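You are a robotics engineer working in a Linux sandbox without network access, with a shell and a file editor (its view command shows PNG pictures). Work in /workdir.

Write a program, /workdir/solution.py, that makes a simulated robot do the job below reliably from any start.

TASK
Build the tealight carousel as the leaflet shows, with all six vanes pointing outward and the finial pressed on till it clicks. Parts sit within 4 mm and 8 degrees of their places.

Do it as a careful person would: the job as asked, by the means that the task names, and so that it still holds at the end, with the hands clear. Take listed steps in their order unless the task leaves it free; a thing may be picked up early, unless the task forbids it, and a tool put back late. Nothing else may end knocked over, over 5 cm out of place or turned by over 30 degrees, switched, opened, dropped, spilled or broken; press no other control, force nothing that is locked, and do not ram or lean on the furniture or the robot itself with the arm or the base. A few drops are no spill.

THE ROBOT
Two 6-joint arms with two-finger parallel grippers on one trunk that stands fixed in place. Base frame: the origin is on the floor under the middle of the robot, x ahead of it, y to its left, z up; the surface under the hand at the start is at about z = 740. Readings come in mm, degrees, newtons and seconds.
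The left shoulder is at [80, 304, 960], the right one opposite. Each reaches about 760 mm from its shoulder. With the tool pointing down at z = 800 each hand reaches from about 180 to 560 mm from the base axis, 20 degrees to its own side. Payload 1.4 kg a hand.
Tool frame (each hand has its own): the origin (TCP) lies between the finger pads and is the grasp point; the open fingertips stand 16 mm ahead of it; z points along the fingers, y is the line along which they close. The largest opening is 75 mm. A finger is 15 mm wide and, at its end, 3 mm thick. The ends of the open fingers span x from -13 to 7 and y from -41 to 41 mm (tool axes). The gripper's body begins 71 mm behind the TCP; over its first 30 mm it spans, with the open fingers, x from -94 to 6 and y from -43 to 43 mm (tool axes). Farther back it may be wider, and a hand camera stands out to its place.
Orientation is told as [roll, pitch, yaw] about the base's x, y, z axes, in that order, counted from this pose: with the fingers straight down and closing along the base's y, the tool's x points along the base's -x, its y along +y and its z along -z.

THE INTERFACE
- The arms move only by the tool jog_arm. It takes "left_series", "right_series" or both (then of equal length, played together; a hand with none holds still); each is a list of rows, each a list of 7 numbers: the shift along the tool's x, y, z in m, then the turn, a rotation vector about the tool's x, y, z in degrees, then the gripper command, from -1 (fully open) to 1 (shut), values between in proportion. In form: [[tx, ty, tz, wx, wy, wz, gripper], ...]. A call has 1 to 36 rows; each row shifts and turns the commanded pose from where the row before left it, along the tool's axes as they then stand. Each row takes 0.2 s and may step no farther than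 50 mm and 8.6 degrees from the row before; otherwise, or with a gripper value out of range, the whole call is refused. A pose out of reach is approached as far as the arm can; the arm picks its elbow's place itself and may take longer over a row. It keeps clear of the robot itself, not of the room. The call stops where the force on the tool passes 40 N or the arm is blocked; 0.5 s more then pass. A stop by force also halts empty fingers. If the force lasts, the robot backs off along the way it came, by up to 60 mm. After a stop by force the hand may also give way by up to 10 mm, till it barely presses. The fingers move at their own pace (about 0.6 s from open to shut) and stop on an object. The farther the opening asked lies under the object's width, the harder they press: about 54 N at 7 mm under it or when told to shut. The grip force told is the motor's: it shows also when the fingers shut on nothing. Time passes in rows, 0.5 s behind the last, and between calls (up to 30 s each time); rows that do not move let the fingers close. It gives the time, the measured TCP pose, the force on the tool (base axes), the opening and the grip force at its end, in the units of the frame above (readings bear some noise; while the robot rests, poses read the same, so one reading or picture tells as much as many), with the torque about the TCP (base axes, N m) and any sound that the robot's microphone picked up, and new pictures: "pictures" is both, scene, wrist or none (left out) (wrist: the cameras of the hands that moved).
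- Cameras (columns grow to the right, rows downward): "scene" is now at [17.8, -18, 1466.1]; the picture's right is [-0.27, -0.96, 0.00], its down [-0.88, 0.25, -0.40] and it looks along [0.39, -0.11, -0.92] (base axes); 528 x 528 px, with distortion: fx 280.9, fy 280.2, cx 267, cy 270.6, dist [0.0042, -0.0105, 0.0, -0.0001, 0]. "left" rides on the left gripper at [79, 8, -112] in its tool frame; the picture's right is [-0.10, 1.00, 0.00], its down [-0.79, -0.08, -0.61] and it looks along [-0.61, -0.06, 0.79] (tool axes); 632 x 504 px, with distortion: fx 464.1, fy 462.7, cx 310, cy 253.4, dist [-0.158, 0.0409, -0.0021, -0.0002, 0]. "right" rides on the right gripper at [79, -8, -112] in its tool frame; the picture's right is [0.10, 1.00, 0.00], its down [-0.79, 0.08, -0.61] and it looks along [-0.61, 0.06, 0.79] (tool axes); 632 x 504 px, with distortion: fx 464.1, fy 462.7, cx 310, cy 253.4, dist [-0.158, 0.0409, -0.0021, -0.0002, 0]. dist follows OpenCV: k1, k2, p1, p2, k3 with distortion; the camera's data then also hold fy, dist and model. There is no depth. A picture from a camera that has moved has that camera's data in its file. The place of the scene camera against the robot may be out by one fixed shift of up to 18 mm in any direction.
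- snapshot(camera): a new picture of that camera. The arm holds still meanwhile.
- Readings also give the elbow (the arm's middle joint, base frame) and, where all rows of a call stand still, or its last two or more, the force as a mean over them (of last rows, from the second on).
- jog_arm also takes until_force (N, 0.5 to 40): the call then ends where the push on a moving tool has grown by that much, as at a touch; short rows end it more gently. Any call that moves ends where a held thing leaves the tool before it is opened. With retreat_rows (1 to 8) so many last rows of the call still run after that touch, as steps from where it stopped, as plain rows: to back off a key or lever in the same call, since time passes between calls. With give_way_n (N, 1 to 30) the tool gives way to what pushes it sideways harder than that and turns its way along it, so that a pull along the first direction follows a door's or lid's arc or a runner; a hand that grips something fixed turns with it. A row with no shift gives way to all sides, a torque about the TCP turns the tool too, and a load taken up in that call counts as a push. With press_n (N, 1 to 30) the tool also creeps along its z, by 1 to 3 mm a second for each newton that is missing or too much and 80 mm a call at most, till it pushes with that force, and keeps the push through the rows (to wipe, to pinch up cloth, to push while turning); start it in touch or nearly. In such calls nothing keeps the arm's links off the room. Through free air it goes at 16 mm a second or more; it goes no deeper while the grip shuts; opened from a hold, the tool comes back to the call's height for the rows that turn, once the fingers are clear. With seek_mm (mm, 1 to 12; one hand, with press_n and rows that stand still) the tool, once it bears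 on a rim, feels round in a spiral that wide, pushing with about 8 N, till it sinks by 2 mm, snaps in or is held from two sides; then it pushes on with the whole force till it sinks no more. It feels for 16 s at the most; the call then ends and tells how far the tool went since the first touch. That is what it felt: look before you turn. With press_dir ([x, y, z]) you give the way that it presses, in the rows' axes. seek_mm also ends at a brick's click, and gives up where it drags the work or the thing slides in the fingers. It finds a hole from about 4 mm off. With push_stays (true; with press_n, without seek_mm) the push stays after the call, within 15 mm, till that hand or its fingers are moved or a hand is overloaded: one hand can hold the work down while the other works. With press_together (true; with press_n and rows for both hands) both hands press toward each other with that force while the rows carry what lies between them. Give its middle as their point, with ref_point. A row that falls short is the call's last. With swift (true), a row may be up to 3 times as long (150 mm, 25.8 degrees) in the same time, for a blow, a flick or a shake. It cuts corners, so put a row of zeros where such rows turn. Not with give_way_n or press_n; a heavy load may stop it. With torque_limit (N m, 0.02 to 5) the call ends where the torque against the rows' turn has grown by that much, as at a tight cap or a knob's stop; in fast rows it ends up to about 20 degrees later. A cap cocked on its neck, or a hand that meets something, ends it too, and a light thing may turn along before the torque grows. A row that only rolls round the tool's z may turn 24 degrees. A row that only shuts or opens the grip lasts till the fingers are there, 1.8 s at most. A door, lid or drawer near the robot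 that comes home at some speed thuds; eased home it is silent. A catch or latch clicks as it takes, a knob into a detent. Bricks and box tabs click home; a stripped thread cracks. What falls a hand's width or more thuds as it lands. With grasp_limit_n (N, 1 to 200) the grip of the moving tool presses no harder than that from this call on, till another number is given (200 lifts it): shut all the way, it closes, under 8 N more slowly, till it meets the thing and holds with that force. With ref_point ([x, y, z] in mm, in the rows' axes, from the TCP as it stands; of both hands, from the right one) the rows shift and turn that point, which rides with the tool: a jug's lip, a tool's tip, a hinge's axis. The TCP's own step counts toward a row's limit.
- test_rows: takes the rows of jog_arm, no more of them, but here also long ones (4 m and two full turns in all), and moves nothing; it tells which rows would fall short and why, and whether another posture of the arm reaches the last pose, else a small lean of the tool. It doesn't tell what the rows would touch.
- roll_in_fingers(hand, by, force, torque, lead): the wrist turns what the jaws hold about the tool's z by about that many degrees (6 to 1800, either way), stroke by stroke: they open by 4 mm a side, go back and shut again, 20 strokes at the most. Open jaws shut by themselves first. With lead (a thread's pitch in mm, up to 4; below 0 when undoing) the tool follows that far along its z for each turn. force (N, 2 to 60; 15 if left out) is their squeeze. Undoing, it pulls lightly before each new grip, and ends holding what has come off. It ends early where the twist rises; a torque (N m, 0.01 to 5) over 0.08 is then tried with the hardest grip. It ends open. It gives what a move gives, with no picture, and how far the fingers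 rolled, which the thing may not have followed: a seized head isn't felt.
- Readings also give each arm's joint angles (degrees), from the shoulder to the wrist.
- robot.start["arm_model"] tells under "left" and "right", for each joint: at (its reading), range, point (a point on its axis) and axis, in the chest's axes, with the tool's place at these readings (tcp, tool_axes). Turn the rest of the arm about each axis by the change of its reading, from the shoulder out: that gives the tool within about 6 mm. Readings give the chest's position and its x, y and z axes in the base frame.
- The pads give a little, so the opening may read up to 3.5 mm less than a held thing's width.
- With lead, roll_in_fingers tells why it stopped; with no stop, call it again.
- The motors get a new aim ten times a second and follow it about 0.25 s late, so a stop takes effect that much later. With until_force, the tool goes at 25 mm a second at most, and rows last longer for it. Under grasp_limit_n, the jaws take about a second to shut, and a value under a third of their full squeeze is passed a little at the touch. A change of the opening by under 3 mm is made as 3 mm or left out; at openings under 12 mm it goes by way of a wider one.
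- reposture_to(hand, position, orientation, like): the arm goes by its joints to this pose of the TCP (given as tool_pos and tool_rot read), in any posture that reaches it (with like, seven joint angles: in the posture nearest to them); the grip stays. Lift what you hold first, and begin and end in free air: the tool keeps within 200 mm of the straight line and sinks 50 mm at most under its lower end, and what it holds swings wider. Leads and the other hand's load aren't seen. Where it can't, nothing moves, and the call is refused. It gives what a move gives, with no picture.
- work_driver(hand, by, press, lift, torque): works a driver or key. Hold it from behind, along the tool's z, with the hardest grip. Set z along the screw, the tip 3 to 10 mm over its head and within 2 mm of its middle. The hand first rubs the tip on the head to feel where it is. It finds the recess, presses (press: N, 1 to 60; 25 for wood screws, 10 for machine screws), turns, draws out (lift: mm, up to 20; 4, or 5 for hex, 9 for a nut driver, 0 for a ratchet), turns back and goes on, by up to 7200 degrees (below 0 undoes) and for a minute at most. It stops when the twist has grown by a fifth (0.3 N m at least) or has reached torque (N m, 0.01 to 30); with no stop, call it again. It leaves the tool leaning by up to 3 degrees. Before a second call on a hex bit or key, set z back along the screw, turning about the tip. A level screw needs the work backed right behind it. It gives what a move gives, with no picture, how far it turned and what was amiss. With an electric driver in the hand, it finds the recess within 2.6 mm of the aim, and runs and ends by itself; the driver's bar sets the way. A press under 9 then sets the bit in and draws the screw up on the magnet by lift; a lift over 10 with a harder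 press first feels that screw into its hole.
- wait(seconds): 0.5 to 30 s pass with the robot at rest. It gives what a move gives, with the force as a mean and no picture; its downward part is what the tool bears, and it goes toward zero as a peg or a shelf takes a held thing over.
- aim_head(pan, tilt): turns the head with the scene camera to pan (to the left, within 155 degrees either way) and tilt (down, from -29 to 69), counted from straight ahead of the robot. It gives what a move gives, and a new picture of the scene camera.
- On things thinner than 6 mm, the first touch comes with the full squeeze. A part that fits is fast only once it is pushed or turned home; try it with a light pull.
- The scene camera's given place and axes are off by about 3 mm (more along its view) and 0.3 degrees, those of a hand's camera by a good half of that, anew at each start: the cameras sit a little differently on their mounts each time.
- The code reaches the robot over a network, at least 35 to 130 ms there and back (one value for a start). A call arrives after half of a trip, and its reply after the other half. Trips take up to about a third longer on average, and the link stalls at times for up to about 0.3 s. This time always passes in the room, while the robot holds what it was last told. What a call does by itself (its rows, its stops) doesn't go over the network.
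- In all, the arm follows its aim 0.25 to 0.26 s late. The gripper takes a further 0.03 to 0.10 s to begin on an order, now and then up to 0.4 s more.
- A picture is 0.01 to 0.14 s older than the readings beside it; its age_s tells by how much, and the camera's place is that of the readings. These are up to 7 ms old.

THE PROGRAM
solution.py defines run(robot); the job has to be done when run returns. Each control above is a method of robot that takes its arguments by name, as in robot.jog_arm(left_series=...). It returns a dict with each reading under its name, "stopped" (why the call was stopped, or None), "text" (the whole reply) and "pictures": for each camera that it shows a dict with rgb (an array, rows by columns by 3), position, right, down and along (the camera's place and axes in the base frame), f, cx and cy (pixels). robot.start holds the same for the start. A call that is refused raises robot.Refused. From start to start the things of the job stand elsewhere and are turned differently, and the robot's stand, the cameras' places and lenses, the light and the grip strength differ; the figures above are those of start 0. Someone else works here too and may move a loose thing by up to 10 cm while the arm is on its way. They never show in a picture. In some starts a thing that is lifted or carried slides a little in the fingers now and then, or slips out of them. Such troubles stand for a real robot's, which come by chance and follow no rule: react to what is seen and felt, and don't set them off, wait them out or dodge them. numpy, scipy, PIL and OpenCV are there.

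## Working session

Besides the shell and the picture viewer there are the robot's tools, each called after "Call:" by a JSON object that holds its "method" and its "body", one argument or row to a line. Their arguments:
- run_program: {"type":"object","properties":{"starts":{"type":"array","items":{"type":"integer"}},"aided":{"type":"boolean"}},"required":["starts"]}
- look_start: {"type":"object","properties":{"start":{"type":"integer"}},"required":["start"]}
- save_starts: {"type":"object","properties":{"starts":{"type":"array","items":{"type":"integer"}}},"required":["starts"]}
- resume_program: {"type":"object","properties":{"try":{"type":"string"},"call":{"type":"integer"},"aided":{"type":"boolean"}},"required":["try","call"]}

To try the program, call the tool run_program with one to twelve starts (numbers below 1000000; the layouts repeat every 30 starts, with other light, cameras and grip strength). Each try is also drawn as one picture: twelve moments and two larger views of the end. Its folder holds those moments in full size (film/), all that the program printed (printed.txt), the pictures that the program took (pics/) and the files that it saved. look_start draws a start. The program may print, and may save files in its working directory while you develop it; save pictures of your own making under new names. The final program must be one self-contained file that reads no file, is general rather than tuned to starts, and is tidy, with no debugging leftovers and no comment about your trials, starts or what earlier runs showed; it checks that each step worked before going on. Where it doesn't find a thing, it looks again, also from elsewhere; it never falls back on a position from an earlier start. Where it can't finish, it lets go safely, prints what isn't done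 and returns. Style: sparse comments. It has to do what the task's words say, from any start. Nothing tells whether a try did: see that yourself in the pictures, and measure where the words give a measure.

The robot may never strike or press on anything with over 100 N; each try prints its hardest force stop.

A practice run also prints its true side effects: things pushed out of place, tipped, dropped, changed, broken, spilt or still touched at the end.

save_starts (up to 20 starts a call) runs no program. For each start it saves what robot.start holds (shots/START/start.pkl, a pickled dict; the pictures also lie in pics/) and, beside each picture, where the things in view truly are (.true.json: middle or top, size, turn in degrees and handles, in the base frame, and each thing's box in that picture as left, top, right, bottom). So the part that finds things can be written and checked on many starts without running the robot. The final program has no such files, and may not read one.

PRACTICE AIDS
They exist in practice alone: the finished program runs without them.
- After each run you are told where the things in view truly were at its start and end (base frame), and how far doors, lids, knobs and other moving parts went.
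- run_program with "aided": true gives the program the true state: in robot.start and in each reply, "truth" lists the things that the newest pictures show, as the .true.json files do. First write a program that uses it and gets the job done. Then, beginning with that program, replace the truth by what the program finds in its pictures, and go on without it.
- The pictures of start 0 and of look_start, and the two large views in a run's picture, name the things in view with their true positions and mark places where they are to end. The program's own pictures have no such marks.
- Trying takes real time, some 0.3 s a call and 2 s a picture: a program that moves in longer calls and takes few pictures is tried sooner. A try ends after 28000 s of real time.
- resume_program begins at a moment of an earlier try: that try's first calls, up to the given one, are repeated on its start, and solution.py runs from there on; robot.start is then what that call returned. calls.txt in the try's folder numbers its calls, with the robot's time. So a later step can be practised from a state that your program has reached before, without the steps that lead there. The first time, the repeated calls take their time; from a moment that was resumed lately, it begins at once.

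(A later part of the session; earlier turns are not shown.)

```bash
cd /workdir; cat src/kin.py; cat my/harness.py my/full.py my/stop.py my/b.sh; cat my/dev.py
```

```text
"""Builds the tealight carousel: finds the parts with the hand cameras, then fits them together by sight and touch."""
import contextlib
import itertools
import math
from functools import cached_property

import cv2
import numpy as np
from scipy.sparse.csgraph import dijkstra
from scipy.spatial import ConvexHull, cKDTree
from scipy.spatial.distance import cdist
from scipy.spatial.transform import Rotation

DOWN = np.diag([-1.0, 1.0, -1.0])


def unit(v):
    v = np.asarray(v, float)
    return v / max(np.linalg.norm(v), 1e-12)


def rot(vec):
    return cv2.Rodrigues(np.asarray(vec, float))[0]


def rotvec(R):
    return Rotation.from_matrix(R).as_rotvec()


def rx(deg):
    return rot([math.radians(deg), 0, 0])


def ry(deg):
    return rot([0, math.radians(deg), 0])


def rz(deg):
    return rot([0, 0, math.radians(deg)])


def pose(R=None, p=(0, 0, 0)):
    T = np.eye(4)
    if R is not None:
        T[:3, :3] = R
    T[:3, 3] = p
    return T


def shift(x=0.0, y=0.0, z=0.0):
    return pose(None, (x, y, z))


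def spin(deg):
    return pose(rz(deg))


def inv(T):
    return pose(T[:3, :3].T, -T[:3, :3].T @ T[:3, 3])


def apply(T, pts):
    return np.asarray(pts, float) @ T[:3, :3].T + T[:3, 3]


def twist(T):
    return np.r_[T[:3, 3], rotvec(T[:3, :3])]


def nudged(T, delta):
    return T @ pose(rot(delta[3:]), delta[:3])


def heading(T):
    return math.degrees(math.atan2(T[1, 0] - T[0, 1], T[0, 0] + T[1, 1]))


def tilt(T):
    return math.degrees(math.acos(np.clip(T[2, 2], -1, 1)))


def wrap(deg, period=360):
    return (deg + period / 2) % period - period / 2


def pointing(yaw, lean, p=(0, 0, 0)):
    """A tool pose with the fingers leaning forward from straight down, towards the given heading."""
    return pose(rz(yaw) @ ry(-lean) @ DOWN, p)


def trunk_gap(points):
    return np.hypot(np.maximum(points[..., 0] - 152, 0), np.maximum(points[..., 2] - 835, 0))


def read_pose(reply, side):
    roll, pitch, yaw = reply[side + "_tool_rot"]
    return pose(rz(yaw) @ ry(pitch) @ rx(roll) @ DOWN, reply[side + "_tool_pos"])


class Chain:
    """Kinematics of one arm in the base frame, for many postures at once; degrees, signed as on the right arm."""

    JOINTS = [0, 1, 3, 4, 5, 6]

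    def __init__(self, start, side):
        model = start["arm_model"][side]
        at = np.array(model["at"], float)[self.JOINTS]
        points = np.array(model["point"], float)[self.JOINTS] + start["chest position"]
        self.low, self.high = np.array(model["range"], float)[self.JOINTS].T
        self.low[0], self.high[0] = -100, 100
        self.home = read_pose(start, side)
        self.foot = points[0]
        roll_axis = unit(model["axis"][6])
        wrist = points[5] + roll_axis * ((points[4] - points[5]) @ roll_axis)
        self.wrist = (wrist - start["chest position"] - model["tcp"]) @ np.array(model["tool_axes"], float).T * [1, 0, 1]
        flat = (np.vstack([points[:4], wrist]) - self.foot) @ rz(at[0] * model["axis"][0][2])
        # The links as complex numbers (out + i up) in the arm's plane, with all joints at zero.
        self.links = np.diff(flat[:, 0] + 1j * flat[:, 2]) * np.exp(1j * np.radians(np.cumsum(np.r_[0, at[1:4]])))

    def frames(self, q):
        """Tool poses, and the places of shoulder, elbow and both wrist joints."""
        q = np.atleast_2d(q)
        pitch = np.cumsum(np.c_[np.zeros(len(q)), q[:, 1:4]], axis=1)
        flat = np.cumsum(self.links * np.exp(-1j * np.radians(pitch)), axis=1)
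        swing = np.radians(q[:, :1])
        points = self.foot + np.stack([flat.real * np.cos(swing), flat.real * np.sin(swing), flat.imag], -1)
        hand = Rotation.from_euler("YXZ", np.c_[pitch[:, 3] - 180, 90 - q[:, 4], -q[:, 5]], degrees=True)
        T = np.tile(np.eye(4), (len(q), 1, 1))
        T[:, :3, :3] = (Rotation.from_rotvec(swing * [0, 0, 1]) * hand).as_matrix() @ DOWN
        T[:, :3, 3] = points[:, 3] - T[:, :3, :3] @ self.wrist
        return T, points

    def fk(self, q):
        T = self.frames(q)[0]
        return T[0] if np.ndim(q) == 1 else T

    def ik(self, goal):
        T = np.reshape(goal, (-1, 4, 4))
        wrist = T[:, :3, :3] @ self.wrist + T[:, :3, 3] - self.foot
        swing = np.arctan2(wrist[:, 1], wrist[:, 0])
        hand = Rotation.from_rotvec(-swing[:, None] * [0, 0, 1]) * Rotation.from_matrix(T[:, :3, :3] @ DOWN)
        pitch, yaw, roll = hand.as_euler("YXZ").T
        offset, upper, lower, last = self.links
        span = np.hypot(wrist[:, 0], wrist[:, 1]) + 1j * wrist[:, 2] - offset + last * np.exp(-1j * pitch)
        bend = np.arccos(np.clip((np.abs(span) ** 2 - abs(upper) ** 2 - abs(lower) ** 2) / (2 * abs(upper * lower)), -1, 1))
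        elbow = bend + np.angle(lower / upper)
        shoulder = np.angle((upper + lower * np.exp(-1j * elbow)) / span)
        q = np.degrees(np.c_[swing, shoulder, elbow, pitch + np.pi - shoulder - elbow, np.pi / 2 - yaw, -roll])
        return q[0] if np.ndim(goal) == 2 else q

    def margin(self, q):
        """Degrees left to the nearest joint stop; a stretched elbow counts as one."""
        low, high = self.low + [0, 0, 34, 0, 20, 0], self.high - [0, 0, 8, 0, 20, 0]
        return np.minimum(q - low, high - q).min(-1)
import pickle, os, time, sys
np.set_printoptions(precision=2, suppress=True, linewidth=200)
cv2.setNumThreads(1)
OUT = open('out.txt', 'w', buffering=1)
def log(*a):
    print(*[np.round(x, 2) if isinstance(x, (float, np.floating)) else x for x in a], file=OUT)
class Counted:
    def __init__(self, robot, n=0):
        self._r, self.n, self.start, self.truth, self.t = robot, n, robot.start, None, 0
        self.Refused = robot.Refused
    def __getattr__(self, name):
        f = getattr(self._r, name)
        def call(**k):
            r = f(**k); self.n += 1
            if r.get('truth'): self.truth = {**(self.truth or {}), **{t['name']: t for t in r['truth']}}; self.fresh = [t['name'] for t in r['truth']]
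            if r.get('stopped'): log('  STOPPED', self.n, r['stopped'])
            if name != 'snapshot':
                self.t = r.get('time', self.t)
                extra = [l for l in r['text'].split('\n') if not l.startswith(('time:', 'left_', 'right_', 'chest ', 'head pan')) and l.strip() and 'joints allow' not in l]
                if extra: log('  text', self.n, ' | '.join(extra)[:400])
            return r
        return call
def deg6(t): return t * [1, 1, 1, 57.3, 57.3, 57.3]
def overlay(fit, view):
    pic = view[0]; im = cv2.resize(pic.rgb[:, :, ::-1], None, fx=1.5, fy=1.5, interpolation=cv2.INTER_CUBIC)
    for n in fit.shapes:
        p = fit.samples(view, n)
        if not len(p): continue
        uv, nr, _ = fit.imaged(view, n, p); off, w = pic.find_edges(uv, nr, p[:, 6:], 1.5)
        for (u, v), o, ww in zip(uv, off, w):
            cv2.circle(im, (int(((u + 0.5) * 1.5 - 0.5) * 16), int(((v + 0.5) * 1.5 - 0.5) * 16)), 8, (0, 255, 0) if abs(o) < 0.8 and ww > 0.25 else (255, 0, 255), -1, cv2.LINE_AA, 4)
    return im[::-1, ::-1]
STATE = {}
ALL = KINDS + [TURNTABLE.holder, POST.holder, VANE.holder, BEAM.holder]
def state_of(job):
    b = job.bench; names = {k: i for i, k in enumerate(ALL)}
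    ref = lambda p: None if p is None else p.side if isinstance(p, Arm) else b.parts.index(p)
    arms = [{**{k: v for k, v in vars(a).items() if k not in ('robot', 'chain', 'held', 'reply', 'partner')}, 'chain': vars(a.chain), 'held': ref(a.held)} for a in job.arms]
    parts = [{**{k: v for k, v in vars(p).items() if k not in ('shape',)}, 'kind': names[p.kind], 'holder': p.holder is not None, 'parent': ref(p.parent)} for p in b.parts]
    fixtures = []
    return dict(arms=arms, parts=parts, fixtures=fixtures, bench={k: [names[x] for x in v] if k == 'dropped' else v for k, v in vars(b).items() if k not in ('arms', 'parts', 'fixtures')}, n=getattr(job.robot, 'n', 0), spots=job.spots)
def job_from(st, robot=None):
    job = Job.__new__(Job); job.robot = robot; job.arms = []; job.spots = st.get('spots', []); job.doubted = []; job.unseen = []; job.shunned = []; job.attempt = job.offers = 0; job.random = np.random.default_rng(0)
    for d in st['arms']:
        a = Arm.__new__(Arm); a.way = np.ones(6); a.offsets = np.zeros(6); vars(a).update(d); a.chain = Chain.__new__(Chain); vars(a.chain).update(d['chain']); a.robot = robot; job.arms.append(a)
    job.arms[0].partner, job.arms[1].partner = job.arms[::-1]
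    b = job.bench = Bench(job.arms); vars(b).update(st['bench']); b.dropped = {ALL[k] for k in st['bench'].get('dropped', ())}; b.axes = st['bench'].get('frame', b.axes) if 'axes' not in st['bench'] else b.axes
    job.spots = [s if np.ndim(s) == 2 else shift(*s, b.height) for s in job.spots]
    b.parts = [Part.__new__(Part) for _ in st['parts']]
    deref = lambda r: None if r is None else job.arms[r == 'right'] if isinstance(r, str) else b.parts[r]
    for p, d in zip(b.parts, st['parts']):
        vars(p).update({'fallen': False, 'home': d['rest'][:3, 3], **d}); p.kind = ALL[d['kind']]; p.shape = p.kind.shape; p.holder = p.kind.holder.shape if d['holder'] else None; p.parent = deref(d['parent'])
    for a in job.arms: a.held = deref(a.held)
    b.parts += [Part(KINDS[i].holder, shift(*T[:3, 3]) @ spin(heading(T))) for T, i in st['fixtures']]
    return job
def checkpoint(job, tag=''):
    pickle.dump(state_of(job), open(f'state_{job.robot.n}.pkl', 'wb'))
def resumed(robot, run, n):
    return job_from(pickle.load(open(f'/workdir/runs/{run}/state_{n}.pkl', 'rb')), Counted(robot, n))
_look = Bench.look
def traced_look(self, arms, unsure=(), focus=(), pictures=None, **k):
    job = STATE['job']; t0 = time.process_time()
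    pictures = pictures or {arm: arm.picture() for arm in arms}
    before = {a: a.pose for a in arms}; held = {a.held: a.held.local for a in self.arms if a.held}
    st = state_of(job); st['unsure'] = [self.parts.index(p) for p in unsure]
    st['focus'] = [self.parts.index(p) for p in focus]
    st['pictures'] = {a.side: {**{k: v for k, v in vars(p).items() if k not in ('soft', 'gradients', 'paints', 'rgb')}, 'png': cv2.imencode('.png', p.rgb)[1]} for a, p in pictures.items()}
    n = job.robot.n
    if STATE.get('keep', True): pickle.dump(st, open(f'look_{n}.pkl', 'wb'))
    fit = _look(self, arms, unsure, focus, pictures, **k)
    text = ''
    for i, (_, a, _) in enumerate(fit.views):
        h, c = np.sum([(0, 0)] + [s for (j, p), s in fit.scores.items() if j == i and not p.held], axis=0)
        d = deg6(twist(inv(before[a]) @ a.pose)); text += f' {a.side[0]} {h}/{c} d={np.linalg.norm(d[:3]):.1f}mm,{np.linalg.norm(d[3:]):.1f}°'
    for p, l in held.items(): text += f' held {fit.match(p)[0]:.2f}/{fit.match(p)[1]} {deg6(twist(l @ inv(p.local))).round(1)}'
    bad = [f'{p.kind.name}{self.parts.index(p)}:{fit.match(p)[0]:.2f}/{fit.match(p)[1]}' for p in self.parts if fit.match(p)[1] > 25 and fit.match(p)[0] < 0.6]
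    log(f'  look {n}{text}', *bad, f'{time.process_time() - t0:.1f}s')
    return fit
Bench.look = traced_look
Arm.note = lambda self, *a: log('     ', *a)
def job_note(self, *a):
    if a[0] == 'STEP':
        STATE['step'] = a[1]; log(*a, self.robot.n, f'cpu {time.process_time():.0f}')
        if a[1] == globals().get('STOP_AT'): raise KeyboardInterrupt
        return
    log('' if a[0] in ('GRASP', 'END', 'TROUBLE', 'STEER', 'AGAIN', 'VERIFY', 'RAKE') else '   ', *a, f'[{self.robot.n} t={self.robot.t:.0f}]' if a[0] in ('GRASP', 'END', 'TROUBLE') else '')
    if a[0] in ('END', 'TROUBLE'): checkpoint(self)
    if a[0] in ('TROUBLE', 'AGAIN', 'VERIFY', 'RAKE'): print(a[0], self.robot.n, *a[1:])
Job.note = job_note
Bench.note = lambda self, p, *a: log('      found' if a[-1] else '      reject', p.kind.name, p.pose[:2, 3].round(0), np.round(a[:-1], 2)) if a[-1] or a[0] > 0.55 else None
def truth_map(job, truth):
    t = [t for t in truth if t['name'] == 'carousel base'][0]
    M = pose(rz(wrap(t['yaw'] + 90, 180)), t['centre'][:2] + [749]); b = job.bench; b.height = 749.0
    L = [(BASE, 0, 0, 0)] + [(TEALIGHT, x, y, 0) for x in (-140, -68) for y in (165, 237)] + [(POST, -135, y, 0) for y in (310, 370)]
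    L += [(TURNTABLE, 20, 330, 0), (HUB, 50, 195, 40), (FINIAL, 120, 270, 0), (BEAM, 125, -260, 0)] + [(VANE, x, y, 0) for x in (-150, -25) for y in (-180, -260, -340)]
    b.parts = [Part(k, M @ shift(x, y) @ spin(a) @ k.standing) for k, x, y, a in L]; b.measure_area()
def aided_start(robot):
    job = STATE['job'] = Job(Counted(robot))
    s = int(os.getcwd().split('start')[-1]) % 30
    import json, glob
    truth_map(job, [t for f in glob.glob(f'/workdir/shots/{s}/pics/*.true.json') for t in json.load(open(f))['things']])
    for a, y in zip(job.arms, (-35, 0)):
        a.follow([a.joints_for(pointing(y, 0, np.r_[(a.chain.foot + rz(y) @ [235, 0, 0])[:2], 1010]))]); job.bench.look([a])
    return job
def offset_of(part, seat):
    T = inv(seat.pose) @ part.pose
    return f'off {T[:3, 3].round(2)} tilt {(T[:2, 2] * 57.3).round(2)} yaw {heading(T):.1f}'
def at_look(robot, run, n):
    job = STATE['job'] = job_from(pickle.load(open(f'/workdir/runs/{run}/look_{n}.pkl', 'rb')), Counted(robot, n))
    return job

def truly(robot, names=('top beam', 'spoked hub', 'tree turntable')):
    T = getattr(robot, 'truth', None) or {}
    return ' '.join(f"{n.split()[-1][:4]} {np.array(T[n]['centre'][:2])} {T[n]['yaw']}" for n in names if n in T and n in robot.fresh)
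def run(robot):
    t0 = time.time(); s = int(os.getcwd().split('start')[-1].split('_')[0])
    if s in RESUME: job = STATE['job'] = resumed(robot, *RESUME[s])
    else: job = STATE['job'] = Job(Counted(robot))
    try: job.build()
    except KeyboardInterrupt: pass
    except Trouble as t:
        print('FAILED', STATE.get('step'), t); log('FAILED', STATE.get('step'), t)
    job.finish()
    print('undone', job.undone(), job.robot.n, f't {job.robot.t:.0f} real {time.time() - t0:.0f} cpu {time.process_time():.0f}')
STOP_AT = None
RESUME = {}
#!/bin/bash
cd /workdir; my/build.sh src/kin.py src/vision.py src/shapes.py src/arm.py src/bench.py src/paths.py src/job.py "$@"
import sys,pickle,json,glob,os,time
W='/workdir/'
for f in ['kin','vision','shapes','arm','bench','paths','job']:
    if os.path.exists(W+f'src/{f}.py'): exec(open(W+f'src/{f}.py').read())
np.set_printoptions(precision=2,suppress=True,linewidth=200)
def loadpic(path):
    d=json.load(open(path[:-4]+'.json')); d['rgb']=cv2.imread(path)[:,:,::-1].copy(); return Picture(d)
def overlay(fit,view,scale=2,crop=None,flip=False,gain=1.0,names=None):
    pic=view[0]
    im=np.clip(pic.rgb[:,:,::-1].astype(float)*gain,0,255).astype(np.uint8)
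    if crop is None: crop=(0,0,pic.width,pic.height)
    x0,y0,x1,y1=[int(c) for c in crop]; x0=max(x0,0); y0=max(y0,0)
    im=cv2.resize(im[y0:y1,x0:x1],None,fx=scale,fy=scale,interpolation=cv2.INTER_CUBIC)
    for n in (fit.shapes if names is None else names):
        p=fit.samples(view,n)
        if not len(p): continue
        uv,nr,_=fit.imaged(view,n,p); off,w=pic.find_edges(uv,nr,p[:,6:],1.5)
        for (u,v),o,ww in zip(uv,off,w):
            col=(0,255,0) if abs(o)<0.8 and ww>0.25 else (255,0,255)
            cv2.circle(im,(int(((u-x0+0.5)*scale-0.5)*16),int(((v-y0+0.5)*scale-0.5)*16)),12 if scale>1.5 else 6,col,-1,cv2.LINE_AA,4)
    return im[::-1,::-1].copy() if flip else im
def tile(ims,cols):
    h=max(i.shape[0] for i in ims); w=max(i.shape[1] for i in ims)
    S=np.zeros((h*((len(ims)+cols-1)//cols),w*cols,3),np.uint8)
    for k,i in enumerate(ims): S[k//cols*h:k//cols*h+i.shape[0],k%cols*w:k%cols*w+i.shape[1]]=i
    return S
def crop(path,box,scale,gain=1,flip=True):
    im=cv2.imread(path)[box[1]:box[3],box[0]:box[2]]
    im=np.clip(255*(im/255.)**(1/gain),0,255).astype(np.uint8)
    im=cv2.resize(im,None,fx=scale,fy=scale,interpolation=cv2.INTER_CUBIC)
    return im[::-1,::-1].copy() if flip else im
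def fit_dims(make,dims,fits,name_pred,keys=None,rounds=4,reach=2.5,verbose=True):
    """joint fit of shape dimensions; fits: list of Fit; bodies whose name passes name_pred use make(dims)"""
    dims=dict(dims); keys=keys or list(dims)
    for rnd in range(rounds):
        base=make(dims); vars_=[make({**dims,k:dims[k]+0.02}) for k in keys]
        HH=np.eye(len(keys))*0.05; gg=np.zeros(len(keys))
        for f in fits:
            for n in f.shapes:
                if name_pred(n): f.shapes[n]=base
            f.solve((reach,reach))
            idx=f.indexed(); m=6*len(idx); H=np.zeros((m+len(keys),)*2); g=np.zeros(m+len(keys))
            for v in f.views:
                for n in f.shapes:
                    mk=f.samples(v,n); pts,tans=mk[:,:3],mk[:,3:6]
                    if len(pts)<4: continue
                    uv,nr,_=f.imaged(v,n,mk); off,w=v[0].find_edges(uv,nr,mk[:,6:],reach)
                    miss,J,_=f.edge_rows(v,n,mk,uv+off[:,None]*nr,nr,idx)
                    D=np.zeros((len(pts),len(keys)))
                    if name_pred(n):
                        eye=apply(inv(f.poses[n]),f.camera(v)[:3,3])
                        from scipy.spatial import cKDTree
                        for j,s in enumerate(vars_):
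                            E_=s.edges(eye); P,T_=E_[:,:3],E_[:,3:6]
                            _,i=cKDTree(np.c_[P,3*T_]).query(np.c_[pts,3*tans])
                            dd=P[i]-pts; tu=tans/np.linalg.norm(tans,axis=1)[:,None]; dd-=tu*(dd*tu).sum(1)[:,None]
                            dd[np.linalg.norm(dd,axis=1)>0.05]=0
                            D[:,j]=((f.imaged(v,n,np.c_[pts+dd,tans])[0]-uv)*nr).sum(1)/0.02
                    J=np.c_[J,D]; w=w/(1+(miss/(0.35*reach))**2)**2
                    H+=J.T@(J*w[:,None]); g+=J.T@(miss*w)
            for t in f.ties:
                miss,J=f.tie_rows(t,idx); H[:m,:m]+=J.T@J; g[:m]+=J.T@miss
            A=np.linalg.inv(H[:m,:m]); B=H[m:,:m]
            HH+=H[m:,m:]-B@A@B.T; gg+=g[m:]-B@A@g[:m]
        d=np.linalg.solve(HH,gg); sd=np.sqrt(np.diag(np.linalg.inv(HH)))
        for k,x in zip(keys,d): dims[k]+=float(np.clip(x,-1,1))
    if verbose: print(' '.join(f'{k}={dims[k]:.2f}({s:.2f})' for k,s in zip(keys,sd)))
    return dims
_logs={}
def getlog(run):
    if run not in _logs: _logs[run]=pickle.load(open(W+f'runs/{run}/log.pkl','rb'))
    return _logs[run]
def logged(run,k):
    L=getlog(run); e=L[k]; r=e[-1]; side=e[1]
    pic=Picture(r['pictures'][side]); T=read_pose(r,side); return pic,T,inv(T)@pic.read,r[side+'_opening']
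def rectify(pic,cam,T,xs,zs,res=8):
    """view of the vertical plane through the axis of T, facing the camera"""
    eye=apply(inv(T),cam[:3,3]); u=unit([-eye[1],eye[0],0])
    X,Z=np.meshgrid(np.arange(xs[0],xs[1],1/res),np.arange(zs[1],zs[0],-1/res))
    P=X[...,None]*u+Z[...,None]*np.array([0,0,1.]); uv,_=pic.project(apply(inv(cam)@T,P))
    im=cv2.remap(pic.rgb[:,:,::-1].copy(),uv[...,0].astype(np.float32),uv[...,1].astype(np.float32),cv2.INTER_CUBIC)
    for z in range(int(np.ceil(zs[0]/10))*10,int(zs[1]),10):
        y=int((zs[1]-z)*res); cv2.line(im,(0,y),(14,y),(255,255,0),1); cv2.putText(im,str(z),(14,y+4),0,0.4,(255,255,0),1)
    for x in range(int(np.ceil(xs[0]/5))*5,int(xs[1]),5):
        c=int((x-xs[0])*res); cv2.line(im,(c,0),(c,10 if x else 25),(255,255,0),1)
    return im
def harness():
    global overlay
    ov=overlay; cwd=os.getcwd(); os.chdir('/tmp'); exec(open(W+'my/harness.py').read(),globals()); os.chdir(cwd); overlay=ov; Bench.look=_look
def load_look(run,n):
    st=pickle.load(open(W+f'runs/{run}/look_{n}.pkl','rb')); job=job_from(st); pics={}
    for side,d in st['pictures'].items():
        p=Picture.__new__(Picture); vars(p).update(d); p.rgb=cv2.imdecode(d['png'],1); p.soft=cv2.GaussianBlur(p.rgb.astype(np.float32),(0,0),0.7); p.gradients=p.paints=None
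        pics[job.arms[side=='right']]=p
    return job,dict(arms=list(pics),pictures=pics,unsure=[job.bench.parts[k] for k in st['unsure']],focus=[job.bench.parts[k] for k in st.get('focus',[])])
def around(fit,view,pt,half):
    uv=view[0].project(apply(inv(fit.camera(view)),np.array([pt])))[0][0]; return (uv[0]-half,uv[1]-half,uv[0]+half,uv[1]+half)
```

```bash
cd /workdir; cat src/shapes.py
```

```text
SLAB, RING_TOP = 22.0, 28.2
RINGS = [(x, y) for x in (66, -66) for y in (-56, 56)]
POST_SPAN, POST_LENGTH, TENON = 80.0, 168.0, 14.0
HOLE_FLOOR, SHOULDER, PIN_TOP = 8.0, 192.5, 238.0
BEAM_HEIGHT = POST_LENGTH - TENON
HUB_HEIGHT, SOCKET_RADIUS, SOCKET_TOP = 36.0, 36.0, 16.0


def base_shape():
    s = Shape(2.0)
    s.box((-95, 95), (-100, 100), (0, SLAB), WALNUT, "high side")
    for at in RINGS:
        s.circle(19.5, RING_TOP, at, DARKER)
        s.circle(22.5, RING_TOP, at, LIGHTER)
        for k in range(12):
            bar = rectangle((19.9, 21.7), (-5.6, 5.6), 0, 30 * k) + [*at, 0]
            s.prism(bar + [0, 0, SLAB], bar + [0, 0, RING_TOP - 0.3], BRASS, "")
    s.circle(3.25, SLAB, cue=DARKER)
    for y in (-POST_SPAN, POST_SPAN):
        s.circle(4.2, SLAB, (0, y), DARKER)
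    return s


def tealight_shape():
    s = Shape(1.0)
    s.turned([(19, 0), (19, 13)], rims=(0,))
    s.turned([(19, 13), (19, 16)], WHITE, flanks=False)
    s.circle(18.7, 16, cue=LIGHTER)
    return s


def turntable_shape():
    s = Shape()
    s.turned([(2, 0), (3, 1.5), (3, 21.8)])
    s.turned([(46, 21.8), (46, 27)], WHITE, (0, 1))
    s.turned([(4.4, 27), (4.4, SHOULDER)], BEECH, (1,))
    s.turned([(2.85, SHOULDER), (2.85, PIN_TOP - 2), (1.85, PIN_TOP)], BRASS, (2,))
    for k in range(3):
        at = (rz(120 * k) @ [30, 0, 0])[:2]
        s.turned([(11.7, 33.7), (6.3, 47)], FIR, (0,), at)
        s.turned([(9.6, 47), (4, 62)], FIR, at=at)
        s.turned([(6.3, 62), (0.2, 78.4)], FIR, at=at)
    return s


def post_shape():
    s = Shape(1.0)
    body = [(8, TENON), (8, 29.5), (5.65, 34), (7.2, 40), (5.8, 46), (6.5, 58), (7.4, 71), (7.6, 84)]
    s.turned(body + [(r, POST_LENGTH - z) for r, z in body[-2::-1]], RED, (0, 14), cue=REDDER)
    tenon = [(3, 0), (4, 1.5), (4, TENON)]
    s.turned(tenon, rims=(0,))
    s.turned([(r, POST_LENGTH - z) for r, z in tenon[::-1]], rims=(2,))
    return s


def beam_shape():
    s = Shape(2.0)
    s.box((-13, 13), (-96, 96), (0, 12), WALNUT)
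    s.circle(5.2, 12, cue=DARKER)
    for y in (-POST_SPAN, POST_SPAN):
        s.circle(4.3, 12, (0, y), DARKER)
    return s


def hub_shape():
    s = Shape(1.0)
    s.turned([(11, 0), (11, HUB_HEIGHT)], WALNUT, (1,))
    s.circle(3.1, HUB_HEIGHT, cue=DARKER)
    for turn in range(0, 360, 60):
        s.box((SOCKET_RADIUS - 9, SOCKET_RADIUS + 9), (-9, 9), (0, SOCKET_TOP), WALNUT, turn=turn)
        s.outline(rectangle((SOCKET_RADIUS - 4.2, SOCKET_RADIUS + 4.2), (-4.2, 4.2), SOCKET_TOP, turn), DARKER)
        s.box((8, SOCKET_RADIUS - 8), (-5, 5), (2, 12.5), WALNUT, "high", turn)
    return s


def vane_shape():
    s = Shape(1.0)
    s.box((-6.6, 6.6), (-6.5, 6.5), (0, 18.2), BEECH)
    s.box((-4, 4), (-4, 4), (-14, 0), edges="side")
    s.prism(rectangle((-3, 3), (-3, 3), -15.6), rectangle((-4, 4), (-4, 4), -14), edges="low")
    half = [(5, 4.4), (66.1, 25.75), (75.85, 17.05)]
    rim = [(u, -w) for u, w in half] + [(79, 0)] + half[::-1]
    blade = pose(ry(0.6) @ rx(28.3), (0, 0, 10.7))
    s.prism(*[apply(blade, [(u, w, z) for u, w in rim]) for z in (-1.3, 1.3)], BEECH, "low high")
    return s


def finial_shape():
    s = Shape(0.8)
    s.turned([(8.7, 0), (8.7, 12), (10, 16.4), (8, 23), (0.3, 31.5)], RED, (0,), cue=REDDER)
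    return s


def hand_shape(opening, side):
    """Fingers and gripper body in the tool frame, with the edges that the hand's own camera sees."""
    s = Shape(1.0)
    levels = [(16.2, 6.6, -5, 2.3), (1.2, 7.4, -18.3, 4.1), (-12.3, 8.1, -26.8, 5.8), (-46.8, 10, -48.6, 18), (-63.9, 10.9, -59.5, 18.5)]
    for sign in (-1, 1):
        slices = np.array([[(x, sign * (opening / 2 + y), z) for x, y in ((front, 0), (back, 0), (back, thick), (front, thick))]
                           for z, back, front, thick in levels])
        s.solid(np.vstack(slices[:3]))
        s.solid(np.vstack(slices[2:]))
        for a, b in (((0, 0), (0, 1)), ((0, 0), (1, 0)), ((1, 0), (2, 0)), ((0, 2), (2, 2)), ((2, 2), (3, 2))):
            s.line(slices[a], slices[b])
        if (sign > 0) == (side == "right"):
            s.line(slices[4, 1], slices[4, 2])
        else:
            s.line((10, sign * (opening / 2 - 23), -65.5), (10, sign * (opening / 2 - 2), -65.5))
    s.box((-94, 10), (-opening / 2 - 22, opening / 2 + 22), (-76, -65.6), edges="")
    s.box((-94, 8), (-45, 45), (-100, -71), edges="")
    s.box((-79, -9), (-35, 35), (-200, -100), edges="")
    return s


def hand_balls(opening):
    """Balls (centre, radius) that fill the hand and its camera."""
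    balls = [(79, 0, -112, 30), (45, 0, -118, 12), (15, 0, -125, 14), (-44, 0, -125, 40)]
    for z, thick in ((14, 2.5), (9, 3.2), (3, 4), (-4, 5), (-12, 6), (-22, 9.5), (-34, 14), (-48, 18)):
        back, front = 7 - thick / 2, thick / 2 - 7 + 0.68 * (z - 16)
        for x in np.linspace(front, back, int((back - front) / (thick + 2)) + 2):
            balls += [(x, sign * (opening + thick) / 2, z, thick / 2 + 0.5) for sign in (-1, 1)]
    wide = max(35, opening / 2 + 10)
    balls += [(x, y, -77, 13) for x in np.linspace(-84, 0, 7) for y in np.linspace(-wide, wide, 7)]
    return np.array(balls, float)


def cup_shape(radius, bore):
    s = Shape(1.0)
    s.turned([(radius, -3), (radius, 13.9)], BEECH, (0, 1))
    s.circle(bore, 13.9, cue=DARKER)
    return s


def stand_shape():
    s = Shape(1.0)
    s.box((-12.1, 12.1), (-12.1, 12.1), (-18, 0), BEECH)
    s.outline(rectangle((-4.25, 4.25), (-4.25, 4.25), 0), DARKER)
    return s


def risers_shape():
    s = Shape(1.0)
    for y in (-50, 50):
        s.box((-25, 25), (y - 5, y + 5), (-10, 0), BEECH)
    return s


def holder_kind(shape):
    return Kind("holder", shape, [BEECH], 0, 0)


class Kind:
    """A sort of part: its shape, its symmetry about the upright, its slack in its seat, and how it stands or lies."""

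    def __init__(self, name, shape, paints, count, period, slack=None, lift=0.0, holder=None, droop=0.0, sway=0.3, lying=()):
        self.name, self.shape, self.count, self.period, self.slack = name, shape, count, period, slack
        self.holder, self.sway, self.paint = holder, sway, paints[0]
        self.skin = shape.skin
        self.sparse = self.skin[np.unique(np.round(self.skin / 9), axis=0, return_index=True)[1]]
        self.standing = pose(ry(droop), (0, 0, lift))
        rests = [(self.standing, period)] + [(pose(R, (0, 0, -(self.skin @ R[2]).min())), 360) for R in lying]
        self.rests = [(T, turn, {paint: self.paint_probes(paint, T) for paint in paints}) for T, turn in rests]

    def paint_probes(self, paint, T, count=70):
        """Points just inside the solids of one paint, and points beside them, with the part at this pose."""
        random = np.random.default_rng(0)
        own = np.array([p == paint for p in self.shape.paints])
        near = self.skin[np.abs(self.shape.distances(self.skin)[own].min(0)) < 0.5]
        pts = near[random.integers(len(near), size=3000)]
        inside, beside = pts + random.normal(0, 1, pts.shape), apply(T, pts + random.normal(0, 6, pts.shape))
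        aside = cKDTree(apply(T, near)[:, :2]).query(beside[:, :2])[0]
        return apply(T, inside[self.shape.distances(inside)[own].min(0) < -0.5][:count]), beside[(aside > 4) & (aside < 10)][:count]


BASE = Kind("base", base_shape(), [WALNUT, BRASS], 1, 180, sway=0.1)
TURNTABLE = Kind("turntable", turntable_shape(), [WHITE, FIR], 1, 120, (0.3, 0.3, 0.3, 2.2, 2.2, 15), 3,
                 holder_kind(cup_shape(18, 3.1)), sway=1.2,
                 lying=[ry(tip) @ rz(roll) for tip in (101.7, 26.4) for roll in (0, 40, 80)])
HUB = Kind("hub", hub_shape(), [WALNUT], 1, 60, (0.3, 0.3, 1, 0.8, 0.8, 12))
BEAM = Kind("beam", beam_shape(), [WALNUT], 1, 180, (6, 6, 1, 0.6, 2, 3), 10, holder_kind(risers_shape()),
            lying=[ry(30), ry(60), ry(90)])
POST = Kind("post", post_shape(), [RED], 2, 0, (0.5, 0.5, 1, 2.2, 2.2, 1), 3, holder_kind(cup_shape(14, 4.2)), sway=1.0,
            lying=[ry(90)])
TEALIGHT = Kind("tealight", tealight_shape(), [WHITE], 4, 0, (1, 1, 1.8, 1.8, 1.8, 1))
VANE = Kind("vane", vane_shape(), [BEECH], 6, 360, (0.5, 0.5, 1.8, 2, 4, 3), 18, holder_kind(stand_shape()), droop=2.6, sway=0.8)
FINIAL = Kind("finial", finial_shape(), [RED], 1, 0, (0.4, 0.4, 1.8, 1.5, 1.5, 1), lying=[ry(85.5)])
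KINDS = [BASE, TURNTABLE, HUB, BEAM, POST, TEALIGHT, VANE, FINIAL]
FRAME = (TURNTABLE, POST, BEAM, HUB)
MISTAKEN_FOR = {FINIAL: POST}
```

```bash
cd /workdir; head -80 runs/043_start23/out.txt | cut -c1-220; cat runs/043_start23/printed.txt | head -30; cat my/show.py my/raw.py
```

```text
  look 2 r 0/0 d=0.0mm,0.0° 0.0s
    survey right 25.0 ['base', 'turntable', 'hub', 'beam', 'post', 'tealight', 'vane', 'finial'] [] 
  look 4 r 0/0 d=0.0mm,0.0° 0.0s
      found base [ 478. -209.] [  0.99 559.     0.98   0.74   0.95]
      found hub [534. -14.] [  0.94 360.     0.92   0.8    1.  ]
      found beam [ 591. -473.] [  0.92 145.     0.79   0.83   0.6 ]
      found tealight [342. -35.] [ 0.86 85.    0.71  0.95  1.  ]
      found tealight [414. -37.] [ 0.82 71.    0.65  0.94  1.  ]
      found tealight [418.  32.] [ 0.8  44.    0.68  0.91  1.  ]
      found vane [ 320. -461.] [  0.79 120.     0.76   0.89   1.  ]
      found vane [ 320. -383.] [  0.75 122.     0.68   0.78   1.  ]
      found vane [ 451. -388.] [ 0.76 96.    0.69  0.79  0.85]
      found vane [ 444. -550.] [  0.86 121.     0.85   0.87   1.  ]
      found vane [ 447. -468.] [  0.85 111.     0.82   0.84   1.  ]
    survey right 0.0 ['turntable', 'post', 'tealight', 'vane', 'finial'] ['hub', 'beam', 'tealight', 'tealight', 'tealight', 'vane', 'vane', 'vane', 'vane', 'vane'] 
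  look 6 r 1056/1226 d=3.4mm,0.6° 1.1s
      found vane [ 318. -543.] [  0.93 135.     0.92   0.89   1.  ]
    survey right -25.0 ['turntable', 'post', 'tealight', 'finial'] ['hub', 'tealight', 'tealight', 'tealight', 'vane'] 
  look 8 r 726/839 d=1.3mm,0.6° 0.5s
    survey right -48.0 ['turntable', 'post', 'tealight', 'finial'] ['hub', 'tealight', 'tealight', 'tealight'] 
  look 10 l 784/894 d=8.3mm,1.1° 0.9s
      found turntable [497. 126.] [  0.91 303.     0.83   0.62   1.  ]
      found post [349. 165.] [  0.9  137.     0.82   0.8    0.99]
      found post [338. 108.] [  0.86 132.     0.85   0.78   0.97]
      found tealight [336.  32.] [ 0.88 72.    0.76  0.96  1.  ]
      reject finial [597.  63.] [ 1.   11.    1.    0.73  0.46]
    survey left -45.0 ['finial'] ['turntable', 'post', 'post', 'tealight'] 
  look 12 l 1150/1315 d=3.6mm,0.4° 0.7s
      found finial [591.  66.] [ 1.   23.    1.    0.82  0.86]
    survey left -20.0 [] ['finial'] 
  look 14 l 791/877 d=2.1mm,0.5° 0.5s
    survey left 5.0 [] [] 
STEP tealight 14 cpu 16
 GRASP tealight right 15.0 41.76 [14 t=34]
  look 17 r 920/1284 d=9.7mm,1.1° base0:0.00/209 0.9s
  look 19 r 800/1067 d=1.2mm,0.2° base0:0.00/109 tealight5:0.57/79 2.3s
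      reach [-0.82 -0.86 -0.46]
  look 21 r 626/833 d=1.1mm,0.3° base0:0.00/71 tealight5:0.59/44 0.4s
    opening 36.2 [-0.05 -0.82  1.11] 
  look 24 r 580/765 d=1.0mm,0.2° held 0.73/135 [-0.  -0.2 -0.2 -1.   0.1  0.4] base0:0.00/85 1.7s
  look 28 r 614/877 d=5.0mm,0.8° l 911/1484 d=7.6mm,0.8° held 0.68/190 [-0.1  0.1  0.2  1.1 -0.2 -0.4] base0:0.05/770 6.6s
 TROUBLE the base is not where it was [28 t=72]
  text 29 left hand out of reach, approached as far as the arm can: row 16 (row 16: the arm would meet the other arm; short by 19.0 mm and 3.0 degrees)
 TROUBLE the left arm was stopped: out of reach [29 t=84]
  look 34 r 670/940 d=0.8mm,0.1° l 871/1475 d=0.2mm,0.1° held 0.72/201 [-0.1 -0.   0.3  0.4  0.1 -0.1] base0:0.05/783 5.6s
 TROUBLE the base is not where it was [34 t=103]
  text 35 left hand out of reach, approached as far as the arm can: row 13 (row 13: the arm would meet the other arm; short by 13.0 mm and 1.0 degrees)
 TROUBLE the left arm was stopped: out of reach [35 t=113]
  look 39 r 700/987 d=0.3mm,0.1° l 831/1450 d=0.4mm,0.1° held 0.67/201 [-0.  -0.   0.   0.1  0.  -0. ] base0:0.06/818 5.2s
 TROUBLE the base is not where it was [39 t=129]
  text 40 left hand out of reach, approached as far as the arm can: row 13 (row 13: the arm would meet the other arm; short by 13.0 mm and 1.0 degrees)
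 TROUBLE the left arm was stopped: out of reach [40 t=138]
  look 43 r 577/782 d=4.8mm,0.7° held 0.77/136 [ 0.1 -0.  -0.2 -1.6 -0.1  0.3] base0:0.00/100 2.5s
    hover off [ 0.97 -4.1  27.54] tilt [-0.14  1.2 ] yaw 0.6 1 
    sink [ 2.17 -1.5  22.5 ] [ 1.   0.7 -0.3] 
    sink [ 5.27  2.45 20.55] [0.9 0.8 0.4] 
    sink [ 3.67  1.88 18.17] [0.6 0.1 0.3] 
    sink [ 3.66  2.37 15.26] [-1.6 -1.5 -0.5] 
    sink [ 2.57  1.21 11.38] [0.6 0.6 0.4] 
    sink [2.19 0.98 7.26] [-0.8 -0.2  0.2] 
    sink [ 0.29 -0.78  2.5 ] [0.3 0.  0.6] 
    sink [ 0.22 -0.28  2.3 ] [-2.  -1.9  0.1] 
  look 52 r 444/645 d=0.6mm,0.2° held 0.80/137 [-0.1  0.   0.3  1.5  0.3 -0.3] base0:0.00/67 tealight5:0.43/67 tealight15:0.46/100 0.4s
    sunk off [-0.14  0.8   2.58] tilt [ 0.3 -1.5] yaw 0.3 
    sink [ 0.1  -0.51 -0.16] [-1.7 -0.8  0.5] 
  look 54 r 441/625 d=0.4mm,0.1° held 0.86/138 [ 0.  0. -0. -0.  0.  0.] base0:0.00/76 0.4s
    sunk off [-0.03 -0.73  0.04] tilt [-0.29 -0.3 ] yaw 0.4 
  look 57 r 797/1091 d=0.4mm,0.1° base0:0.00/129 2.3s
 END off [-0.43 -2.1   0.05] tilt [0.32 0.  ] yaw -0.4 (np.float64(0.6687898089171974), np.int64(157)) beam [ 595. -458.] -90.0 hub [518.  -3.] -80.0 turn [488. 132.] -90.0 [57 t=178]
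 GRASP tealight right 15.0 31.3 [57 t=178]
  look 60 r 844/1177 d=1.2mm,0.1° base0:0.00/198 2.0s
  look 62 r 731/1061 d=1.5mm,0.3° base0:0.01/162 1.8s
      reach [2.5  1.87 3.72]
      reach [ 0.73 -0.28 -1.07]
  look 65 r 695/978 d=1.6mm,0.2° base0:0.00/115 tealight5:0.36/66 0.4s
    opening 36.8 [-0.65 -2.04  1.06] 
  look 68 r 525/783 d=0.7mm,0.1° held 0.74/135 [-0.1 -0.1  0.1 -0.3  0.3  0.1] base0:0.00/142 0.4s
  look 72 r 586/877 d=4.3mm,0.7° l 923/1529 d=0.5mm,0.1° held 0.70/187 [-0.  -0.   0.1  0.4 -0.2 -0.1] base0:0.06/818 vane6:0.46/26 5.6s
 TROUBLE the base is not where it was [72 t=217]
  text 73 left hand out of reach, approached as far as the arm can: row 13 (row 13: the arm would meet the other arm; short by 8.0 mm and 1.0 degrees)
TROUBLE 28 the base is not where it was
TROUBLE 29 the left arm was stopped: out of reach
TROUBLE 34 the base is not where it was
TROUBLE 35 the left arm was stopped: out of reach
TROUBLE 39 the base is not where it was
TROUBLE 40 the left arm was stopped: out of reach
TROUBLE 72 the base is not where it was
TROUBLE 73 the left arm was stopped: out of reach
TROUBLE 77 the base is not where it was
FAILED tealight the base is not where it was
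undone ['turntable: 0 of 1 in place', 'hub: 0 of 1 in place', 'beam: 0 of 1 in place', 'post: 0 of 2 in place', 'tealight: 0 of 4 in place', 'vane: 0 of 6 in place', 'finial: 0 of 1 in place'] 95 t 282 real 490 cpu 86
exec(open('/workdir/my/dev.py').read()); harness()
run=sys.argv[1]; ims=[]
for n in sys.argv[2:]:
    job,k=load_look(run,int(n)); fit=job.bench.look(**k)
    ims+=[overlay(fit,v,1,flip=True) for v in fit.views]
cv2.imwrite(W+'my/a.png',tile(ims,min(3,len(ims))))
exec(open('/workdir/my/dev.py').read()); harness()
ims=[]
for a in sys.argv[1:]:
    run,n=a.split(':'); job,k=load_look(run,int(n))
    ims+=[np.clip(p.rgb[::-1,::-1,::-1]*1.2,0,255).astype(np.uint8) for p in k['pictures'].values()]
cv2.imwrite(W+'my/a.png',tile(ims,min(3,len(ims))))
```

```bash
cd /workdir; grep -n "other arm\|out of reach" runs/04*/out.txt runs/03*/out.txt runs/02[89]*/out.txt | cut -c1-330 | head -50
```

```text
runs/042_start1/out.txt:151:  text 182 right hand out of reach, approached as far as the arm can: row 5 (row 5: joint 4 at its end (1 is at the shoulder); short by 9.0 mm and 2.0 degrees)
runs/042_start11/out.txt:81: TROUBLE seat out of reach [87 t=231]
runs/042_start20/out.txt:134:  text 161 right hand out of reach, approached as far as the arm can: row 1 (row 1: the arm can't take that pose from this posture; short by 3.0 mm and 0.0 degrees)
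runs/043_start110/out.txt:530:  text 649 right hand out of reach, approached as far as the arm can: row 4 (row 4: the arm would meet the other arm; short by 3.0 mm and 0.0 degrees)
runs/043_start110/out.txt:531: TROUBLE the right arm was stopped: out of reach [649 t=1535]
runs/043_start110/out.txt:542:  text 663 right hand out of reach, approached as far as the arm can: row 2 (row 2: the arm would meet the other arm; short by 4.0 mm and 0.0 degrees)
runs/043_start110/out.txt:543: TROUBLE the right arm was stopped: out of reach [663 t=1564]
runs/043_start110/out.txt:581:  text 704 right hand out of reach, approached as far as the arm can: row 2 (row 2: the arm would meet the other arm; short by 4.0 mm and 0.0 degrees)
runs/043_start110/out.txt:582: TROUBLE the right arm was stopped: out of reach [704 t=1655]
runs/043_start110/out.txt:592:  text 717 right hand out of reach, approached as far as the arm can: row 2 (row 2: the arm would meet the other arm; short by 4.0 mm and 0.0 degrees)
runs/043_start110/out.txt:593: TROUBLE the right arm was stopped: out of reach [717 t=1680]
runs/043_start110/out.txt:603:  text 730 right hand out of reach, approached as far as the arm can: row 2 (row 2: the arm would meet the other arm; short by 5.0 mm and 0.0 degrees)
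runs/043_start110/out.txt:604: TROUBLE the right arm was stopped: out of reach [730 t=1703]
runs/043_start110/out.txt:605:  text 734 left hand out of reach, approached as far as the arm can: row 3 (row 3: the arm would meet the other arm; short by 4.0 mm and 1.0 degrees)
runs/043_start110/out.txt:606: TROUBLE the left arm was stopped: out of reach [734 t=1713]
runs/043_start110/out.txt:609:  text 738 right hand out of reach, approached as far as the arm can: row 1 (row 1: the arm would meet the other arm; short by 7.0 mm and 1.0 degrees)
runs/043_start110/out.txt:610: TROUBLE the right arm was stopped: out of reach [738 t=1716]
runs/043_start110/out.txt:613:  text 742 right hand out of reach, approached as far as the arm can: row 1 (row 1: the arm would meet the other arm; short by 3.0 mm and 0.0 degrees)
runs/043_start110/out.txt:614: TROUBLE the right arm was stopped: out of reach [742 t=1719]
runs/043_start110/out.txt:617:  text 745 right hand out of reach, approached as far as the arm can: row 1 (row 1: the arm would meet the other arm; short by 5.0 mm and 0.0 degrees)
runs/043_start110/out.txt:618: TROUBLE the right arm was stopped: out of reach [745 t=1720]
runs/043_start110/out.txt:619:FAILED vanes the right arm was stopped: out of reach
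runs/043_start110/out.txt:620:  text 746 left hand out of reach, approached as far as the arm can: row 1 (row 1: the arm would meet the other arm; short by 7.0 mm and 1.0 degrees)
runs/043_start110/out.txt:621:  text 747 left hand out of reach, approached as far as the arm can: row 1 (row 1: the arm would meet the other arm; short by 6.0 mm and 1.0 degrees)
runs/043_start110/out.txt:624:  text 750 right hand out of reach, approached as far as the arm can: row 1 (row 1: the arm would meet the other arm; short by 4.0 mm and 1.0 degrees)
runs/043_start110/out.txt:625:  text 751 left hand out of reach, approached as far as the arm can: row 1 (row 1: the arm would meet the other arm; short by 6.0 mm and 1.0 degrees)
runs/043_start23/out.txt:43:  text 29 left hand out of reach, approached as far as the arm can: row 16 (row 16: the arm would meet the other arm; short by 19.0 mm and 3.0 degrees)
runs/043_start23/out.txt:44: TROUBLE the left arm was stopped: out of reach [29 t=84]
runs/043_start23/out.txt:47:  text 35 left hand out of reach, approached as far as the arm can: row 13 (row 13: the arm would meet the other arm; short by 13.0 mm and 1.0 degrees)
runs/043_start23/out.txt:48: TROUBLE the left arm was stopped: out of reach [35 t=113]
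runs/043_start23/out.txt:51:  text 40 left hand out of reach, approached as far as the arm can: row 13 (row 13: the arm would meet the other arm; short by 13.0 mm and 1.0 degrees)
runs/043_start23/out.txt:52: TROUBLE the left arm was stopped: out of reach [40 t=138]
runs/043_start23/out.txt:80:  text 73 left hand out of reach, approached as far as the arm can: row 13 (row 13: the arm would meet the other arm; short by 8.0 mm and 1.0 degrees)
runs/043_start23/out.txt:81: TROUBLE the left arm was stopped: out of reach [73 t=226]
runs/043_start72/out.txt:484:  text 593 left hand out of reach, approached as far as the arm can: row 16 (row 16: the arm would meet the other arm; short by 12.0 mm and 1.0 degrees)
runs/043_start72/out.txt:485: TROUBLE the left arm was stopped: out of reach [593 t=1418]
runs/043_start72/out.txt:637:  text 781 left hand out of reach, approached as far as the arm can: row 3 (row 3: the arm would meet the other arm; short by 15.0 mm and 2.0 degrees)
runs/043_start72/out.txt:638:  text 782 left hand out of reach, approached as far as the arm can: row 1 (row 1: the arm would meet the other arm; short by 6.0 mm and 1.0 degrees)
runs/030_start23/out.txt:269: TROUBLE the beam's seat is out of reach [322 t=894]
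runs/030_start23/out.txt:270: TROUBLE the beam's seat is out of reach [322 t=894]
runs/030_start23/out.txt:271:FAILED beam the beam's seat is out of reach
runs/031_start50/out.txt:67:  text 75 left hand out of reach, approached as far as the arm can: row 2 (row 2: the arm would meet the other arm; short by 13.0 mm and 1.0 degrees)
runs/031_start50/out.txt:68: TROUBLE the left arm was stopped: out of reach [75 t=182]
runs/028_start80/out.txt:90:  text 77 right hand out of reach, approached as far as the arm can: row 10 (row 10: the arm would meet the other arm; short by 4.0 mm and 0.0 degrees)
runs/028_start80/out.txt:91: TROUBLE the right arm was stopped: out of reach [77 t=196]
runs/029_start5/out.txt:244: TROUBLE the beam's seat is out of reach [288 t=746]
```

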